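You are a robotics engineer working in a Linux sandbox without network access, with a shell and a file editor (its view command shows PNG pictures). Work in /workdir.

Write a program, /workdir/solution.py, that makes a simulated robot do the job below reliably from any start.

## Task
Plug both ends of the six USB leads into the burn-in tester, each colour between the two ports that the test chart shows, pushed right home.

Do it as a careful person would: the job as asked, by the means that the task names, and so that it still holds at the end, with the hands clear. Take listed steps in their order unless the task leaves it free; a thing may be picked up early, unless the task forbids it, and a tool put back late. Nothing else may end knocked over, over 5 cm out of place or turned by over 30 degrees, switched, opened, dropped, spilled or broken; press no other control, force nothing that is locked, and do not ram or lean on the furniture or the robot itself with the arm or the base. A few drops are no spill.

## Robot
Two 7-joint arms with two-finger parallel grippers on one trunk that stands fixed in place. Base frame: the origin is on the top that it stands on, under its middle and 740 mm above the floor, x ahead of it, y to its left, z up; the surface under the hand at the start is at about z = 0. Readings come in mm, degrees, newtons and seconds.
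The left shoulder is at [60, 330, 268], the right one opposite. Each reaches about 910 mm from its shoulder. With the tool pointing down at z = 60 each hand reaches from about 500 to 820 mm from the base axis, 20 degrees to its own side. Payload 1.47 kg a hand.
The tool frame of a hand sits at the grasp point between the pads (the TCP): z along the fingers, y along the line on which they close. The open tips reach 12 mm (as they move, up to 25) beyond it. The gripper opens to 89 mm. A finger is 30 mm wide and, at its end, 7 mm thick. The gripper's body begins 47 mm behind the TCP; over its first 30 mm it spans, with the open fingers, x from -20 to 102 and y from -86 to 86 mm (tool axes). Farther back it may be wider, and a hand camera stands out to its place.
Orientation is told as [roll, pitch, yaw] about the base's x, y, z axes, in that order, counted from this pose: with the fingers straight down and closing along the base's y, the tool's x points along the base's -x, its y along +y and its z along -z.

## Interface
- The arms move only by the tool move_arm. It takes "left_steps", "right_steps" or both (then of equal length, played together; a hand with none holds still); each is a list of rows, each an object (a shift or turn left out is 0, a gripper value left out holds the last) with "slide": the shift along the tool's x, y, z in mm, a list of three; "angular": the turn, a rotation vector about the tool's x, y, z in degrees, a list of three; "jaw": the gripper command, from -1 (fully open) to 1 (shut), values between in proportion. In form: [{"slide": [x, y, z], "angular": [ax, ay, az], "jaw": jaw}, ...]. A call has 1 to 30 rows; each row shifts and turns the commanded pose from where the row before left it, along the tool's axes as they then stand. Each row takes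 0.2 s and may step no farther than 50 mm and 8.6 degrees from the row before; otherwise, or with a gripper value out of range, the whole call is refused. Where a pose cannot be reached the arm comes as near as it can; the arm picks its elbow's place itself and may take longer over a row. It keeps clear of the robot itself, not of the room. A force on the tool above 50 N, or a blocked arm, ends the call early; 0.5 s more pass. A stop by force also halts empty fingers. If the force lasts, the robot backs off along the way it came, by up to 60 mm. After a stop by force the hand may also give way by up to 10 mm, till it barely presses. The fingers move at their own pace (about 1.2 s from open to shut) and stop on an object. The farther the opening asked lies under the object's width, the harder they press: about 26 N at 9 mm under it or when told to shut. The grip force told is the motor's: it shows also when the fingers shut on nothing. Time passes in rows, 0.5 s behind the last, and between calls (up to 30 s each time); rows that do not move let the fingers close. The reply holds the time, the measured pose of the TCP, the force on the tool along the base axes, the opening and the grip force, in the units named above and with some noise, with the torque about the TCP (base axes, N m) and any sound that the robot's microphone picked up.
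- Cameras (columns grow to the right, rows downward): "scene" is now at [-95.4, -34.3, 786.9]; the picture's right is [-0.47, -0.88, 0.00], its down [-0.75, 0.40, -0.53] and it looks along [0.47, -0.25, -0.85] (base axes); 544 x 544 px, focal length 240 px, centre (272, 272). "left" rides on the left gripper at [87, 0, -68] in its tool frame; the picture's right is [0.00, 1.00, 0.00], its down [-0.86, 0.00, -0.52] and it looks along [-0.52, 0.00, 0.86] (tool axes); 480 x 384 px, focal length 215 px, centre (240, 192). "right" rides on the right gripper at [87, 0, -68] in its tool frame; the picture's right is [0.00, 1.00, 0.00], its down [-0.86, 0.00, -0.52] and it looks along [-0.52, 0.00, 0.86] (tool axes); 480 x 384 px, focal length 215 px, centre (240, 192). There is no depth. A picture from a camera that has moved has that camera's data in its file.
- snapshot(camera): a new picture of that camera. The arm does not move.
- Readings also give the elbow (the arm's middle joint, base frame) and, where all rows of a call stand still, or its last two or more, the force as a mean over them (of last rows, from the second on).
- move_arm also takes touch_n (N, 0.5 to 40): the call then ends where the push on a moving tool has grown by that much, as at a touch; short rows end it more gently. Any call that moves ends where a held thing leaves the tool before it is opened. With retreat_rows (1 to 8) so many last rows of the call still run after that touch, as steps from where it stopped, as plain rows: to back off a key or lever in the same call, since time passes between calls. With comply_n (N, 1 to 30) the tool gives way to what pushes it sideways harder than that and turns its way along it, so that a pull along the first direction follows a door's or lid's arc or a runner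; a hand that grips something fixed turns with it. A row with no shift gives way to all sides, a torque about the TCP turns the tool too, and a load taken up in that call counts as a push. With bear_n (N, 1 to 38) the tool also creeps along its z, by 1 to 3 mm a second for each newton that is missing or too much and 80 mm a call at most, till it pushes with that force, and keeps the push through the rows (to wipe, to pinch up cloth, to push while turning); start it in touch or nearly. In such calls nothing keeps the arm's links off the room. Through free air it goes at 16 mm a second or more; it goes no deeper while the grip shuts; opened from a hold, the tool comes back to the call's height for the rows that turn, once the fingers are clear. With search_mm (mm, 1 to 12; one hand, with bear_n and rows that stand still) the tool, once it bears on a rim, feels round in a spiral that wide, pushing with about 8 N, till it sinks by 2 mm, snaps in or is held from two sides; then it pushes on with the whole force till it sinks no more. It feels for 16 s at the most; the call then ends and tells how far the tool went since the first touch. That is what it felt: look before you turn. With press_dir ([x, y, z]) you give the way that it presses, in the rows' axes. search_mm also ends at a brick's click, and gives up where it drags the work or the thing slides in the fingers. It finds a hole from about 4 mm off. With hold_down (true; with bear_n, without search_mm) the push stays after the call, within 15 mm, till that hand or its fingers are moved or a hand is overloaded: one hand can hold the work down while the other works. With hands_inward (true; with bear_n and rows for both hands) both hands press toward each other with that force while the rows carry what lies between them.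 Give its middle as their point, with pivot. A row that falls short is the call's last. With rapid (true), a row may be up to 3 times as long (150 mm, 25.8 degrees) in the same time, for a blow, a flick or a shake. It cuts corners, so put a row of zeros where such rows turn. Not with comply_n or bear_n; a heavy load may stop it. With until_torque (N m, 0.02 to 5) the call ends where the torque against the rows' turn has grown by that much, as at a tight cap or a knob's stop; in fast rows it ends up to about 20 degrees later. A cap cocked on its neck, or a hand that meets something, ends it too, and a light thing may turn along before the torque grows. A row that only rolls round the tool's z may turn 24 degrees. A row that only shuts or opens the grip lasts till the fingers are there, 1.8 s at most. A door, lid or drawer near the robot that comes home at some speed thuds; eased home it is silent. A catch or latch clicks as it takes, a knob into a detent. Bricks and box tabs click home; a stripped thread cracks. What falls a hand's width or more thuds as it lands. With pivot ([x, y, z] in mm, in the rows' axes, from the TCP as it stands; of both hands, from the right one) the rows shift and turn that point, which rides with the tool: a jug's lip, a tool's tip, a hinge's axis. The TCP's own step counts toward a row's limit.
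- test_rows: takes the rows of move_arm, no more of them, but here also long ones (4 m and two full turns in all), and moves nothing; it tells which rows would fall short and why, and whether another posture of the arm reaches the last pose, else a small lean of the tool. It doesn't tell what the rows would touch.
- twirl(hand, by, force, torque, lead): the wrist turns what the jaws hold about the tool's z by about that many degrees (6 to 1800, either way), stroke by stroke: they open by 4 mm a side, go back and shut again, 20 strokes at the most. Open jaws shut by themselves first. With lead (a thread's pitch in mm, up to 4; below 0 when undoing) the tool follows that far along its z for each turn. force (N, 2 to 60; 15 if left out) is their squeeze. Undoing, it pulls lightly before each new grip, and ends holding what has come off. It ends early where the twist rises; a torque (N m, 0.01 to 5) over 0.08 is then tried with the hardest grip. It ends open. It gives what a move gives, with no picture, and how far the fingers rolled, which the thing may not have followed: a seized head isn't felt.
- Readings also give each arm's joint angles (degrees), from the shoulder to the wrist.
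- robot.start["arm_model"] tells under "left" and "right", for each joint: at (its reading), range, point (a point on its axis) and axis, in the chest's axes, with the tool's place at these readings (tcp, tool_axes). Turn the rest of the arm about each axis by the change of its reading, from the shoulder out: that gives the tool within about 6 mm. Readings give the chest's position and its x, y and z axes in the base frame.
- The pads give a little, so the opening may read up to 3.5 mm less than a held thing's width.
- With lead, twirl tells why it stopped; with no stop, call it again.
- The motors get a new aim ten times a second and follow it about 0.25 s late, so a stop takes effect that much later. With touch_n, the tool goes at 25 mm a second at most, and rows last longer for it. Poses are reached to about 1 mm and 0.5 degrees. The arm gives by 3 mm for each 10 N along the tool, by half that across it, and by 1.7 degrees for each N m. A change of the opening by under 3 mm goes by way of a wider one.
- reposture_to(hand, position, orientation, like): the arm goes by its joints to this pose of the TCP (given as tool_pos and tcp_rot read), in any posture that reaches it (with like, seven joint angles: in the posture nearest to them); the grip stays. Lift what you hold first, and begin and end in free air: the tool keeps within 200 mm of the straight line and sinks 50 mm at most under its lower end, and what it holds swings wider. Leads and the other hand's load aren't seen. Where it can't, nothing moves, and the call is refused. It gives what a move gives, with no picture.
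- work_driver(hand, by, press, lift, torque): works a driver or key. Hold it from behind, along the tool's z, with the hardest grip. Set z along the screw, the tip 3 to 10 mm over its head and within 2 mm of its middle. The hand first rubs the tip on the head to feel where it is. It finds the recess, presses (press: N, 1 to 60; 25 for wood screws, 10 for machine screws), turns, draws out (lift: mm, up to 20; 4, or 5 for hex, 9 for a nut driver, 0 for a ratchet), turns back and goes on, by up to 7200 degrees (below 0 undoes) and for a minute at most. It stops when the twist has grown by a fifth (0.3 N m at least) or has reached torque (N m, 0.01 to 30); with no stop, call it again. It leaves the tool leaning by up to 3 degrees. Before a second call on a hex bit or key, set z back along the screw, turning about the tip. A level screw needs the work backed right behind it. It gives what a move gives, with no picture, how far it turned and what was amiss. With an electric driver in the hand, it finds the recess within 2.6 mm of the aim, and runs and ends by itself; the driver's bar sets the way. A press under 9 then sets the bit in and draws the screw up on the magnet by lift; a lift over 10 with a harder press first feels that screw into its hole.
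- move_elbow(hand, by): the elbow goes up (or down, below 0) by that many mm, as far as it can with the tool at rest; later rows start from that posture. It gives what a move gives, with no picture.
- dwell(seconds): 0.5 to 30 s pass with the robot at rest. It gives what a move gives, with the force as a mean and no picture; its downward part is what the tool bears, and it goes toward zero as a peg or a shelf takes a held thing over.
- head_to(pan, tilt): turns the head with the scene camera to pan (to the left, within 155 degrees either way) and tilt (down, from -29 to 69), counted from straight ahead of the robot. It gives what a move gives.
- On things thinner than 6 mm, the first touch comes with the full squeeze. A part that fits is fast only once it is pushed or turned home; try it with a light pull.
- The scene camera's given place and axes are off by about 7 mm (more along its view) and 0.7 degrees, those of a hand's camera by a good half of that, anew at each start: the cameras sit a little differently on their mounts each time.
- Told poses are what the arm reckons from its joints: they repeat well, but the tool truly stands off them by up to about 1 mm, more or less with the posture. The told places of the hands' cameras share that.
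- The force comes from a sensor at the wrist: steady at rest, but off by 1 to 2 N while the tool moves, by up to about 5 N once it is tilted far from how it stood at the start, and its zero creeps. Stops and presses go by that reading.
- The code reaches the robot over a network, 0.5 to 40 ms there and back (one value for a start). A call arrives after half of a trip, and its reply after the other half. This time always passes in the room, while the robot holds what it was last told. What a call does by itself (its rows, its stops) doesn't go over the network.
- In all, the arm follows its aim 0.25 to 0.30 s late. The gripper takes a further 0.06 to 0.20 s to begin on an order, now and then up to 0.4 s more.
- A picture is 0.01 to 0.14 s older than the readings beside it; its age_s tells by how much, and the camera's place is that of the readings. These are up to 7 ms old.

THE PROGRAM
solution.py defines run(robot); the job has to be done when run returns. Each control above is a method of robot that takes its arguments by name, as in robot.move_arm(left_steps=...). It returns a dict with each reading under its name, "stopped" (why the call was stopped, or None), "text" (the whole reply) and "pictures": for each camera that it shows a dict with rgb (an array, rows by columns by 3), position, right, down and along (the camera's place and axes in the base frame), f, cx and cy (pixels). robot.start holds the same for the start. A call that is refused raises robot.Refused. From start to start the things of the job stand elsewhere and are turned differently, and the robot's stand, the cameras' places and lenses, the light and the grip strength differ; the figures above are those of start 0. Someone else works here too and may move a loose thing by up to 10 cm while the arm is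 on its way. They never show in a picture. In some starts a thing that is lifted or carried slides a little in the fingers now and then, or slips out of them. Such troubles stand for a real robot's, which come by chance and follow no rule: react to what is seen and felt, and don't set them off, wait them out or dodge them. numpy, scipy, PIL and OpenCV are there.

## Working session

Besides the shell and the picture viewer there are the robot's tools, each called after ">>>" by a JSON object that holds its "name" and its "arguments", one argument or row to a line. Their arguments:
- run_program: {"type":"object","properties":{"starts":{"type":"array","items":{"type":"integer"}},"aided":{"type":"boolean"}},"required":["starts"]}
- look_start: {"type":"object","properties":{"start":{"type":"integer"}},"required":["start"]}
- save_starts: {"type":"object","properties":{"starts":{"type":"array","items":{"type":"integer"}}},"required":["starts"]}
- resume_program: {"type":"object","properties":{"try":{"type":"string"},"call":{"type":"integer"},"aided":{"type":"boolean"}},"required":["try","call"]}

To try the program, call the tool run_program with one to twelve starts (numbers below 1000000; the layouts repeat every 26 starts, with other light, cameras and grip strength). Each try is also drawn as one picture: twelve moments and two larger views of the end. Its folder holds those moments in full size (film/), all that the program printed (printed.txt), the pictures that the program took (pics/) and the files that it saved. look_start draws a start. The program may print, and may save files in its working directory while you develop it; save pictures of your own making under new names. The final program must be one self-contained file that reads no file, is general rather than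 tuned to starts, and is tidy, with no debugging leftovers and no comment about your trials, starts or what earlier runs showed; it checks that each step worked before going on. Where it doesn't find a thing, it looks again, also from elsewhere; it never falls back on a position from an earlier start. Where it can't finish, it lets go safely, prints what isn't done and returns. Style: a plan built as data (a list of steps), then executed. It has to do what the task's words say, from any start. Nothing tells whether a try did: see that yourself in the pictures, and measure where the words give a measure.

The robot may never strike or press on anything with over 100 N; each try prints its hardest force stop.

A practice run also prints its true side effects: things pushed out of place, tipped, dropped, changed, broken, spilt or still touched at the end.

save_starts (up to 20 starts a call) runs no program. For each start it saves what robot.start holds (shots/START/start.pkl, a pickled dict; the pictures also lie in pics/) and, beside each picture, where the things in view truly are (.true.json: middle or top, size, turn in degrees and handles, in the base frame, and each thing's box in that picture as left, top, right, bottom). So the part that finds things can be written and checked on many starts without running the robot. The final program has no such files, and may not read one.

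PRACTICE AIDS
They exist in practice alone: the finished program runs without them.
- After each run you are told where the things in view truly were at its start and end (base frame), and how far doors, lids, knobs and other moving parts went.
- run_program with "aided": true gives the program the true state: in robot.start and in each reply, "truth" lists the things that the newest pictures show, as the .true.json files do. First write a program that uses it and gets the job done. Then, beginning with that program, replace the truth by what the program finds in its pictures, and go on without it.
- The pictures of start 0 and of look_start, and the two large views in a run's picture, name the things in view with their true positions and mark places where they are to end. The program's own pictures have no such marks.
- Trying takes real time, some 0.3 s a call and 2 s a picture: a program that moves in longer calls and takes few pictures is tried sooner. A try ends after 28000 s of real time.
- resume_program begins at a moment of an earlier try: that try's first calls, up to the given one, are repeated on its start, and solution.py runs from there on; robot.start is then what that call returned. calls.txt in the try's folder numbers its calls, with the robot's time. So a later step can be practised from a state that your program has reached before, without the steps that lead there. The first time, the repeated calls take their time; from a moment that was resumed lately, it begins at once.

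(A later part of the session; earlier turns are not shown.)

>>> {"name": "run_program", "arguments": {
  "starts": [117,104,108,113,110,119],
  "aided": true
}}

```text
start 117: the program ran to its end; ended at 1298 s after 715 calls; force stops 2, the hardest at 52 N; side effects: none; picture: runs/035_start117/film.png
truly, at the start (base frame, mm): red usb lead middle [314.0, -233.0, 2.0]; red wide plug middle [454.0, -203.0, 4.0], turned -78.0 degrees; red slim plug middle [178.0, -262.0, 4.0], turned -78.0 degrees; yellow usb lead middle [287.0, -485.0, 3.0]; yellow wide plug middle [427.0, -504.0, 4.0], turned -94.0 degrees; green usb lead middle [270.0, -15.0, 2.0]; green wide plug middle [410.0, -41.0, 4.0], turned -101.0 degrees; green slim plug middle [133.0, 11.0, 4.0], turned -101.0 degrees; blue usb lead middle [435.0, -559.0, 2.0]; blue wide plug middle [577.0, -548.0, 4.0], turned -86.0 degrees; blue slim plug middle [296.0, -570.0, 4.0], turned -86.0 degrees; white usb lead middle [384.0, -62.0, 2.0]; white wide plug middle [518.0, -13.0, 4.0], turned -70.0 degrees; black usb lead middle [316.0, -495.0, 2.0]; black wide plug middle [453.0, -456.0, 4.0], turned -81.0 degrees; small round bulb middle [465.0, 49.0, 44.0], turned -90.0 degrees
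truly, at the end (base frame, mm): red usb lead middle [352.0, -236.0, 119.0]; red wide plug middle [333.0, -184.0, 57.0], turned -72.0 degrees; red slim plug middle [309.0, -270.0, 58.0], turned -73.0 degrees; yellow usb lead middle [325.0, -187.0, 78.0]; yellow wide plug middle [344.0, -220.0, 57.0], turned -74.0 degrees; yellow slim plug middle [287.0, -197.0, 58.0], turned -73.0 degrees; green usb lead middle [356.0, -300.0, 132.0]; green wide plug middle [355.0, -256.0, 57.0], turned -72.0 degrees; green slim plug middle [330.0, -343.0, 58.0], turned -72.0 degrees; blue usb lead middle [350.0, -243.0, 122.0]; blue wide plug middle [366.0, -293.0, 57.0], turned -73.0 degrees; blue slim plug middle [298.0, -233.0, 58.0], turned -74.0 degrees; white usb lead middle [375.0, -354.0, 133.0]; white wide plug middle [377.0, -329.0, 57.0], turned -73.0 degrees; white slim plug middle [341.0, -379.0, 58.0], turned -72.0 degrees; black usb lead middle [369.0, -316.0, 126.0]
  STOP 804 move_arm stopped in row 29 (left hand): the force on the tool passed its limit at 52 N (the readings are from after the stop); the commanded pose is now the me [408.7, -511.2, 38.8] [0, 32, -27, 111, 8, 74, -50] [2.5, -7.4, -2.4]
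red lead: get the tester out of the way: the hands lost the tester 478
  STOP 914 move_arm stopped in row 30 (left hand): the force on the tool passed its limit at 50 N (the readings are from after the stop); the commanded pose is now the me [441.2, -551.4, 42.0] [-29, 20, 2, 123, -10, 50, -33] [0.2, -3.4, -0.3]
red lead: get the tester out of the way: the hands lost the tester 526
  REPOSTURE off [-14. -44.   3. 160.   7. -26. -94.] [-45. -45.  11. 156. -44. -33. -43.]

start 104: the program ran to its end; ended at 1180 s after 657 calls; force stops 0; side effects: none; picture: runs/035_start104/film.png
truly, at the start (base frame, mm): red usb lead middle [333.0, -276.0, 2.0]; red wide plug middle [476.0, -279.0, 4.0], turned -91.0 degrees; red slim plug middle [194.0, -273.0, 4.0], turned -91.0 degrees; yellow usb lead middle [441.0, -594.0, 2.0]; yellow wide plug middle [578.0, -554.0, 4.0], turned -74.0 degrees; yellow slim plug middle [307.0, -633.0, 4.0], turned -74.0 degrees; green usb lead middle [303.0, -37.0, 2.0]; green wide plug middle [431.0, -99.0, 4.0], turned -116.0 degrees; green slim plug middle [177.0, 23.0, 4.0], turned -116.0 degrees; blue usb lead middle [310.0, -527.0, 2.0]; blue wide plug middle [443.0, -478.0, 4.0], turned -70.0 degrees; white usb lead middle [319.0, -139.0, 2.0]; white wide plug middle [460.0, -161.0, 4.0], turned -99.0 degrees; white slim plug middle [182.0, -117.0, 4.0], turned -99.0 degrees; black usb lead middle [309.0, -385.0, 2.0]; black wide plug middle [443.0, -339.0, 5.0], turned -71.0 degrees
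truly, at the end (base frame, mm): red usb lead middle [355.0, -287.0, 126.0]; red wide plug middle [360.0, -236.0, 57.0], turned -92.0 degrees; red slim plug middle [308.0, -310.0, 58.0], turned -92.0 degrees; yellow usb lead middle [344.0, -253.0, 136.0]; yellow wide plug middle [358.0, -274.0, 57.0], turned -93.0 degrees; yellow slim plug middle [311.0, -234.0, 58.0], turned -94.0 degrees; green usb lead middle [345.0, -356.0, 131.0]; green wide plug middle [356.0, -312.0, 57.0], turned -91.0 degrees; green slim plug middle [305.0, -386.0, 58.0], turned -91.0 degrees; blue usb lead middle [351.0, -301.0, 127.0]; blue wide plug middle [355.0, -350.0, 57.0], turned -93.0 degrees; blue slim plug middle [310.0, -272.0, 58.0], turned -93.0 degrees; white usb lead middle [340.0, -408.0, 134.0]; white wide plug middle [353.0, -388.0, 57.0], turned -92.0 degrees; white slim plug middle [303.0, -424.0, 58.0], turned -91.0 degrees; black usb lead middle [353.0, -361.0, 122.0]

start 108: the program ran to its end; ended at 1550 s after 910 calls; force stops 0; side effects: none; picture: runs/035_start108/film.png
truly, at the start (base frame, mm): red usb lead middle [269.0, -394.0, 2.0]; red wide plug middle [408.0, -364.0, 4.0], turned -78.0 degrees; red slim plug middle [133.0, -424.0, 4.0], turned -78.0 degrees; yellow usb lead middle [227.0, -697.0, 3.0]; yellow wide plug middle [369.0, -682.0, 4.0], turned -86.0 degrees; yellow slim plug middle [89.0, -717.0, 4.0], turned -82.0 degrees; green usb lead middle [220.0, -172.0, 2.0]; green wide plug middle [363.0, -174.0, 4.0], turned -91.0 degrees; green slim plug middle [81.0, -171.0, 4.0], turned -91.0 degrees; blue usb lead middle [189.0, -693.0, 2.0]; blue wide plug middle [320.0, -746.0, 4.0], turned -108.0 degrees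; blue slim plug middle [59.0, -647.0, 4.0], turned -100.0 degrees; white usb lead middle [178.0, -242.0, 2.0]; white wide plug middle [320.0, -235.0, 4.0], turned -87.0 degrees; white slim plug middle [38.0, -250.0, 4.0], turned -87.0 degrees; black usb lead middle [284.0, -563.0, 2.0]
truly, at the end (base frame, mm): red usb lead middle [286.0, -459.0, 2.0]; red wide plug middle [422.0, -437.0, 4.0], turned -65.0 degrees; red slim plug middle [151.0, -431.0, 4.0], turned -111.0 degrees; yellow usb lead middle [267.0, -366.0, 132.0]; yellow wide plug middle [276.0, -390.0, 57.0], turned -89.0 degrees; yellow slim plug middle [227.0, -352.0, 58.0], turned -91.0 degrees; green usb lead middle [263.0, -466.0, 134.0]; green wide plug middle [276.0, -428.0, 57.0], turned -90.0 degrees; green slim plug middle [227.0, -504.0, 59.0], turned -89.0 degrees; blue usb lead middle [269.0, -418.0, 128.0]; blue wide plug middle [276.0, -466.0, 58.0], turned -90.0 degrees; blue slim plug middle [227.0, -390.0, 58.0], turned -91.0 degrees; white usb lead middle [266.0, -528.0, 135.0]; white wide plug middle [276.0, -504.0, 58.0], turned -90.0 degrees; white slim plug middle [227.0, -543.0, 60.0], turned -89.0 degrees; black usb lead middle [262.0, -475.0, 86.0]
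red lead: get the tester out of the way: there is no place for the tester 704
red lead: get the tester out of the way: there is no place for the tester 744
red lead: get the tester out of the way: there is no place for the tester 771
red lead: get the tester out of the way: there is no place for the tester 798
red lead: get the tester out of the way: there is no place for the tester 836
red lead: get the tester out of the way: there is no place for the tester 863
Not done: the red lead is not plugged in at both ends.

start 113: the program ran to its end; ended at 1893 s after 1121 calls; force stops 0; side effects: none; picture: runs/035_start113/film.png
truly, at the start (base frame, mm): red usb lead middle [302.0, -106.0, 2.0]; red wide plug middle [442.0, -80.0, 4.0], turned -80.0 degrees; yellow usb lead middle [278.0, -405.0, 4.0]; yellow wide plug middle [408.0, -347.0, 4.0], turned -69.0 degrees; green usb lead middle [294.0, 66.0, 2.0]; green wide plug middle [431.0, 103.0, 4.0], turned -75.0 degrees; green slim plug middle [159.0, 29.0, 4.0], turned -75.0 degrees; blue usb lead middle [311.0, -402.0, 2.0]; blue wide plug middle [451.0, -424.0, 4.0], turned -93.0 degrees; white usb lead middle [463.0, 17.0, 2.0]; white wide plug middle [604.0, 37.0, 4.0], turned -82.0 degrees; white slim plug middle [325.0, -3.0, 4.0], turned -82.0 degrees; black usb lead middle [307.0, -289.0, 2.0]; black wide plug middle [443.0, -248.0, 4.0], turned -73.0 degrees; test chart middle [622.0, -235.0, 133.0], turned -90.0 degrees; plug-in lamp holder middle [395.0, 199.0, 39.0], turned -90.0 degrees
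truly, at the end (base frame, mm): red usb lead middle [303.0, -113.0, 130.0]; red wide plug middle [314.0, -71.0, 57.0], turned -92.0 degrees; red slim plug middle [260.0, -144.0, 58.0], turned -92.0 degrees; yellow usb lead middle [297.0, -110.0, 122.0]; yellow wide plug middle [311.0, -109.0, 57.0], turned -93.0 degrees; yellow slim plug middle [265.0, -67.0, 58.0], turned -96.0 degrees; green usb lead middle [299.0, -181.0, 128.0]; green wide plug middle [309.0, -147.0, 57.0], turned -92.0 degrees; green slim plug middle [255.0, -220.0, 58.0], turned -92.0 degrees; blue usb lead middle [298.0, -153.0, 131.0]; blue wide plug middle [306.0, -185.0, 57.0], turned -94.0 degrees; blue slim plug middle [263.0, -106.0, 58.0], turned -96.0 degrees; white usb lead middle [295.0, -243.0, 92.0]; white wide plug middle [303.0, -223.0, 57.0], turned -94.0 degrees; white slim plug middle [253.0, -257.0, 58.0], turned -92.0 degrees; black usb lead middle [266.0, -221.0, 89.0]
black lead: pick it up: the lead is caught 132
  REPOSTURE off [-14. -44.   3. 160.   7. -26. -94.] [  17.  -43.   -8.  155.   49.  -36. -139.]
red lead: pick it up: the arm has no room for it 860
red lead: pick it up: the arm has no room for it 926

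start 110: the program ran to its end; ended at 1409 s after 819 calls; force stops 0; side effects: none; picture: runs/035_start110/film.png
truly, at the start (base frame, mm): red usb lead middle [308.0, -240.0, 2.0]; red wide plug middle [450.0, -248.0, 4.0], turned -93.0 degrees; red slim plug middle [168.0, -234.0, 4.0], turned -93.0 degrees; yellow usb lead middle [265.0, -567.0, 2.0]; yellow wide plug middle [407.0, -579.0, 4.0], turned -95.0 degrees; yellow slim plug middle [126.0, -556.0, 4.0], turned -95.0 degrees; green usb lead middle [209.0, -134.0, 2.0]; green wide plug middle [350.0, -153.0, 4.0], turned -98.0 degrees; green slim plug middle [71.0, -115.0, 4.0], turned -98.0 degrees; blue usb lead middle [233.0, -689.0, 2.0]; blue wide plug middle [375.0, -675.0, 4.0], turned -84.0 degrees; blue slim plug middle [95.0, -703.0, 4.0], turned -84.0 degrees; white usb lead middle [398.0, -180.0, 2.0]; white wide plug middle [540.0, -171.0, 4.0], turned -86.0 degrees; white slim plug middle [259.0, -188.0, 4.0], turned -86.0 degrees; black usb lead middle [296.0, -524.0, 2.0]
truly, at the end (base frame, mm): red usb lead middle [309.0, -338.0, 77.0]; red wide plug middle [314.0, -275.0, 57.0], turned -88.0 degrees; red slim plug middle [269.0, -352.0, 58.0], turned -89.0 degrees; yellow usb lead middle [308.0, -289.0, 132.0]; yellow wide plug middle [316.0, -313.0, 57.0], turned -90.0 degrees; yellow slim plug middle [266.0, -276.0, 58.0], turned -88.0 degrees; green usb lead middle [315.0, -412.0, 95.0]; green wide plug middle [316.0, -352.0, 58.0], turned -88.0 degrees; green slim plug middle [272.0, -428.0, 58.0], turned -88.0 degrees; blue usb lead middle [312.0, -343.0, 128.0]; blue wide plug middle [319.0, -389.0, 57.0], turned -88.0 degrees; blue slim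 plug middle [268.0, -314.0, 58.0], turned -88.0 degrees; white usb lead middle [310.0, -450.0, 133.0]; white wide plug middle [320.0, -427.0, 57.0], turned -87.0 degrees; white slim plug middle [273.0, -466.0, 58.0], turned -87.0 degrees; black usb lead middle [309.0, -405.0, 99.0]
black lead: push the wide plug home: the wide plug does not go in 198
blue lead: bring the slim plug within reach: the slim plug stays out of reach 705

start 119: the program ran to its end; ended at 233 s after 162 calls; force stops 0; side effects: none; picture: runs/035_start119/film.png
truly, at the start (base frame, mm): red usb lead middle [250.0, -293.0, 2.0]; red wide plug middle [384.0, -342.0, 4.0], turned -110.0 degrees; red slim plug middle [119.0, -245.0, 4.0], turned -110.0 degrees; yellow usb lead middle [145.0, -553.0, 3.0]; yellow wide plug middle [284.0, -541.0, 5.0], turned -75.0 degrees; yellow slim plug middle [7.0, -539.0, 4.0], turned -95.0 degrees; green usb lead middle [218.0, -54.0, 2.0]; green wide plug middle [356.0, -90.0, 4.0], turned -105.0 degrees; blue usb lead middle [265.0, -572.0, 3.0]; blue wide plug middle [404.0, -596.0, 4.0], turned -102.0 degrees; blue slim plug middle [134.0, -592.0, 4.0], turned -62.0 degrees; white usb lead middle [252.0, -213.0, 2.0]; white wide plug middle [388.0, -253.0, 4.0], turned -105.0 degrees; white slim plug middle [118.0, -173.0, 4.0], turned -106.0 degrees; black usb lead middle [214.0, -458.0, 2.0]; black wide plug middle [348.0, -505.0, 4.0], turned -109.0 degrees
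truly, at the end (base frame, mm): red usb lead middle [250.0, -293.0, 2.0]; red wide plug middle [384.0, -342.0, 4.0], turned -110.0 degrees; red slim plug middle [119.0, -245.0, 4.0], turned -110.0 degrees; yellow usb lead middle [145.0, -553.0, 3.0]; yellow wide plug middle [284.0, -543.0, 5.0], turned -75.0 degrees; yellow slim plug middle [7.0, -539.0, 4.0], turned -95.0 degrees; green usb lead middle [218.0, -54.0, 2.0]; green wide plug middle [356.0, -90.0, 4.0], turned -105.0 degrees; green slim plug middle [83.0, -18.0, 4.0], turned -105.0 degrees; blue usb lead middle [265.0, -572.0, 3.0]; blue wide plug middle [404.0, -596.0, 4.0], turned -102.0 degrees; blue slim plug middle [133.0, -591.0, 4.0], turned -64.0 degrees; white usb lead middle [252.0, -213.0, 2.0]; white wide plug middle [388.0, -253.0, 4.0], turned -105.0 degrees; white slim plug middle [118.0, -173.0, 4.0], turned -106.0 degrees; black usb lead middle [214.0, -458.0, 2.0]
pose  150
  STOP 224 move_arm stopped in row 3 (right hand): the arm was blocked; the commanded pose is now the measured one [206.7, -599.5, 385.3] [37, -26, -69, 96, 156, -94, 153] [-0.5, 0.5, 0.0]
yellow lead: draw the right hand off: the arm was stopped (stopped in row 3 (right hand): the arm was blocked; the commanded pose  151
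  STOP 225 move_arm stopped in row 2 (right hand): the arm was blocked; the commanded pose is now the measured one [206.7, -599.3, 386.5] [37, -26, -69, 96, 156, -94, 153] [-0.3, 0.5, 0.1]
yellow lead: draw the right hand off: the arm was stopped (stopped in row 2 (right hand): the arm was blocked; the commanded pose  152
  STOP 226 move_arm stopped in row 3 (right hand): the arm was blocked; the commanded pose is now the measured one [212.1, -592.2, 406.7] [32, -16, -72, 91, 164, -94, 143] [-0.3, 0.3, 1.4]
yellow lead: draw the right hand off: the arm was stopped (stopped in row 3 (right hand): the arm was blocked; the commanded pose  153
  STOP 227 move_arm stopped in row 2 (right hand): the arm was blocked; the commanded pose is now the measured one [215.3, -589.0, 413.3] [28, -12, -72, 89, 168, -95, 138] [-0.1, 0.4, 0.0]
yellow lead: draw the right hand off: the arm was stopped (stopped in row 2 (right hand): the arm was blocked; the commanded pose  154
  STOP 228 move_arm stopped in row 2 (right hand): the arm was blocked (hand on something outside); the commanded pose is now the measured one [219.7, -584.4, 420.3] [9, -5, -61, 88, 175, -95, 130] [-0.2, 0.0, 0.0]
yellow lead: draw the right hand off: the arm was stopped (stopped in row 2 (right hand): the arm was blocked (hand on something o 155
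yellow lead: draw the right hand off: the arm fell short of its way 156
yellow lead: draw the right hand off: the arm fell short of its way 157
yellow lead: draw the right hand off: the arm fell short of its way 158
yellow lead: draw the right hand off: the arm fell short of its way 159
yellow lead: draw the right hand off: the arm fell short of its way 160
yellow lead: draw the right hand off: the arm fell short of its way 161
yellow lead: draw the right hand off: the arm fell short of its way 162
Not done: the red lead is not plugged in at both ends.
Not done: the yellow lead is not plugged in at both ends.
Not done: the green lead is not plugged in at both ends.
Not done: the blue lead is not plugged in at both ends.
Not done: the white lead is not plugged in at both ends.
Not done: the black lead is not plugged in at both ends.
```

```bash
cd /workdir && cat tmp/mock.txt | tail -40; wc -l src/*.py; ls runs | tail -12
```

```text
0 [cpu 54 t 975 gap 13] blu whi gre yel:drag(i11,tilt0,40,60) yel bla:TILT(-27,135)4/20/-15 bla red:TILT(-51,-225)4/4/-15 red:drag(i41,tilt0,80,120) red put:SLIDE(77,90)20/4/-15
1 [cpu 26 t 709 gap 13] red:drag(i20,tilt0,20,40) red bla whi yel gre blu:drag(i20,tilt6,0,100) blu
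2 [cpu 43 t 992 gap 9] bla:drag(i0,tilt25,60,60) bla whi red:SLIDE(-19,-15)20/20/-15 red yel:drag(i5,tilt25,120,-20) yel blu:drag(i8,tilt6,100,20) blu gre put:SLIDE(19,15)20/20/-15
3 [cpu 26 t 911 gap 13] whi blu gre yel bla red:TILT(-16,-45)20/20/-30 red put:SLIDE(16,45)20/20/-30
4 [cpu 153 t 1512 gap 13] bla:TILT(60,60)20/20/-15 bla whi:drag(i23,tilt25,200,20) whi yel blu gre:drag(i23,tilt6,100,-20) gre:drag(i1,tilt7,60,-20) gre:drag(i1,tilt0,40,0) gre:drag(i4,tilt25,100,-20) gre red:TILT(1,-165)27/4/-15 red:drag(i11,tilt0,-60,-140) red put:SLIDE(-61,105)27/4/-15
5 [cpu 79 t 833 gap 13] whi:drag(i8,tilt6,80,40) whi yel bla gre blu red:TILT(28,-101)20/4/-15 red put:SLIDE(-28,101)20/4/-15
6 [cpu 44 t 876 gap 13] red bla whi:drag(i14,tilt0,140,-20) whi yel gre:drag(i1,tilt0,160,-40) gre blu:drag(i56,tilt6,80,180) blu
7 [cpu 41 t 798 gap 8] yel:drag(i20,tilt0,60,-20) yel bla:drag(i8,tilt0,40,20) bla blu gre whi red
8 [cpu 51 t 991 gap 13] red whi yel:drag(i1,tilt0,80,40) yel blu gre bla:TILT(-5,105)20/20/-15 bla:drag(i23,tilt0,140,-120) bla put:SLIDE(5,-105)20/20/-15
9 [cpu 159 t 1043 gap 13] bla:drag(i5,tilt25,100,-20) bla whi yel:drag(i50,tilt0,100,160) yel:drag(i1,tilt0,40,-20) yel gre blu:drag(i5,tilt25,160,0) blu red:TILT(25,-105)20/4/-30 red put:SLIDE(-25,105)20/4/-30
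10 [cpu 46 t 813 gap 13] bla yel:drag(i29,tilt0,120,40) yel blu:drag(i1,tilt7,60,40) blu gre red whi:drag(i17,tilt0,20,80) whi
11 [cpu 39 t 832 gap 13] bla whi:drag(i1,tilt7,80,0) whi red yel blu:drag(i1,tilt0,60,60) blu:drag(i1,tilt0,60,-20) blu gre
12 [cpu 40 t 891 gap 9] red:TILT(-11,-28)20/20/-15 red whi yel:drag(i0,tilt25,120,-80) yel blu:drag(i0,tilt25,140,-40) blu bla:TILT(21,56)20/20/-15 bla gre put:SLIDE(-11,-28)20/20/-15
13 [cpu 31 t 853 gap 13] yel bla whi gre blu red:TILT(38,-103)20/20/-30 red put:SLIDE(-38,102)20/20/-30
14 [cpu 47 t 952 gap 13] whi yel gre blu:drag(i14,tilt6,80,80) blu bla:TILT(15,89)4/20/-15 bla red:TILT(-46,-177)4/4/-15 red put:SLIDE(31,89)20/4/-15
15 [cpu 135 t 1291 gap 13] bla:drag(i23,tilt0,80,-120) bla yel blu gre red:TILT(-1,-134)20/4/-15 red:drag(i20,tilt0,100,160) red whi:SLIDE(27,30)20/4/-15 whi:drag(i0,tilt25,60,60) whi put:SLIDE(-26,104)20/4/-15
16 [cpu 35 t 830 gap 13] red whi yel:drag(i8,tilt0,60,0) yel gre blu bla:TILT(13,101)20/20/-15 bla put:SLIDE(-13,-101)20/20/-15
18 [cpu 60 t 988 gap 13] yel:drag(i11,tilt25,100,-100) yel red:drag(i14,tilt6,40,80) red whi blu:drag(i1,tilt0,80,20) blu gre bla:TILT(-22,118)20/20/-15 bla put:SLIDE(22,-118)20/20/-15
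19 [cpu 44 t 1129 gap 13] blu gre whi:drag(i1,tilt0,80,80) whi yel bla:TILT(-11,135)4/20/-15 bla red:TILT(-6,-225)20/4/-15 red:drag(i8,tilt0,100,80) red put:SLIDE(18,90)20/4/-15
20 [cpu 29 t 910 gap 13] yel whi:drag(i1,tilt0,60,-100) whi bla gre blu red:TILT(-43,-134)42/4/-15 red put:SLIDE(43,134)42/4/-15
21 [cpu 35 t 760 gap 13] red bla:drag(i14,tilt0,40,-80) bla yel whi gre blu:drag(i1,tilt7,0,80) blu
22 [cpu 42 t 967 gap 13] yel bla red:drag(i14,tilt0,140,20) red whi gre:drag(i8,tilt0,40,-60) gre blu:drag(i8,tilt6,0,80) blu
23 [cpu 28 t 737 gap 13] red yel bla:drag(i1,tilt0,120,0) bla whi blu gre:drag(i1,tilt0,0,-80) gre
24 [cpu 40 t 848 gap 13] red bla:drag(i17,tilt25,120,40) bla yel:drag(i20,tilt0,120,20) yel whi gre blu:drag(i17,tilt0,100,80) blu
25 [cpu 43 t 981 gap 13] bla:drag(i14,tilt0,80,-60) bla red:drag(i8,tilt0,80,40) red whi yel blu gre:drag(i0,tilt25,80,60) gre
   203 src/p1_base.py
   239 src/p2_kin.py
   381 src/p3_arm.py
   133 src/p4_tester.py
    63 src/p5_room.py
   188 src/p6a_leads.py
   151 src/p6b_plugs.py
   189 src/p7_survey.py
   138 src/p8a_tester.py
   101 src/p8b_drag.py
   370 src/p8c_plugging.py
   133 src/p9_plan.py
  2289 total
031_start124
032_start3
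033_start117
034_start107
034_start115
034_start117
035_start104
035_start108
035_start110
035_start113
035_start117
035_start119
```

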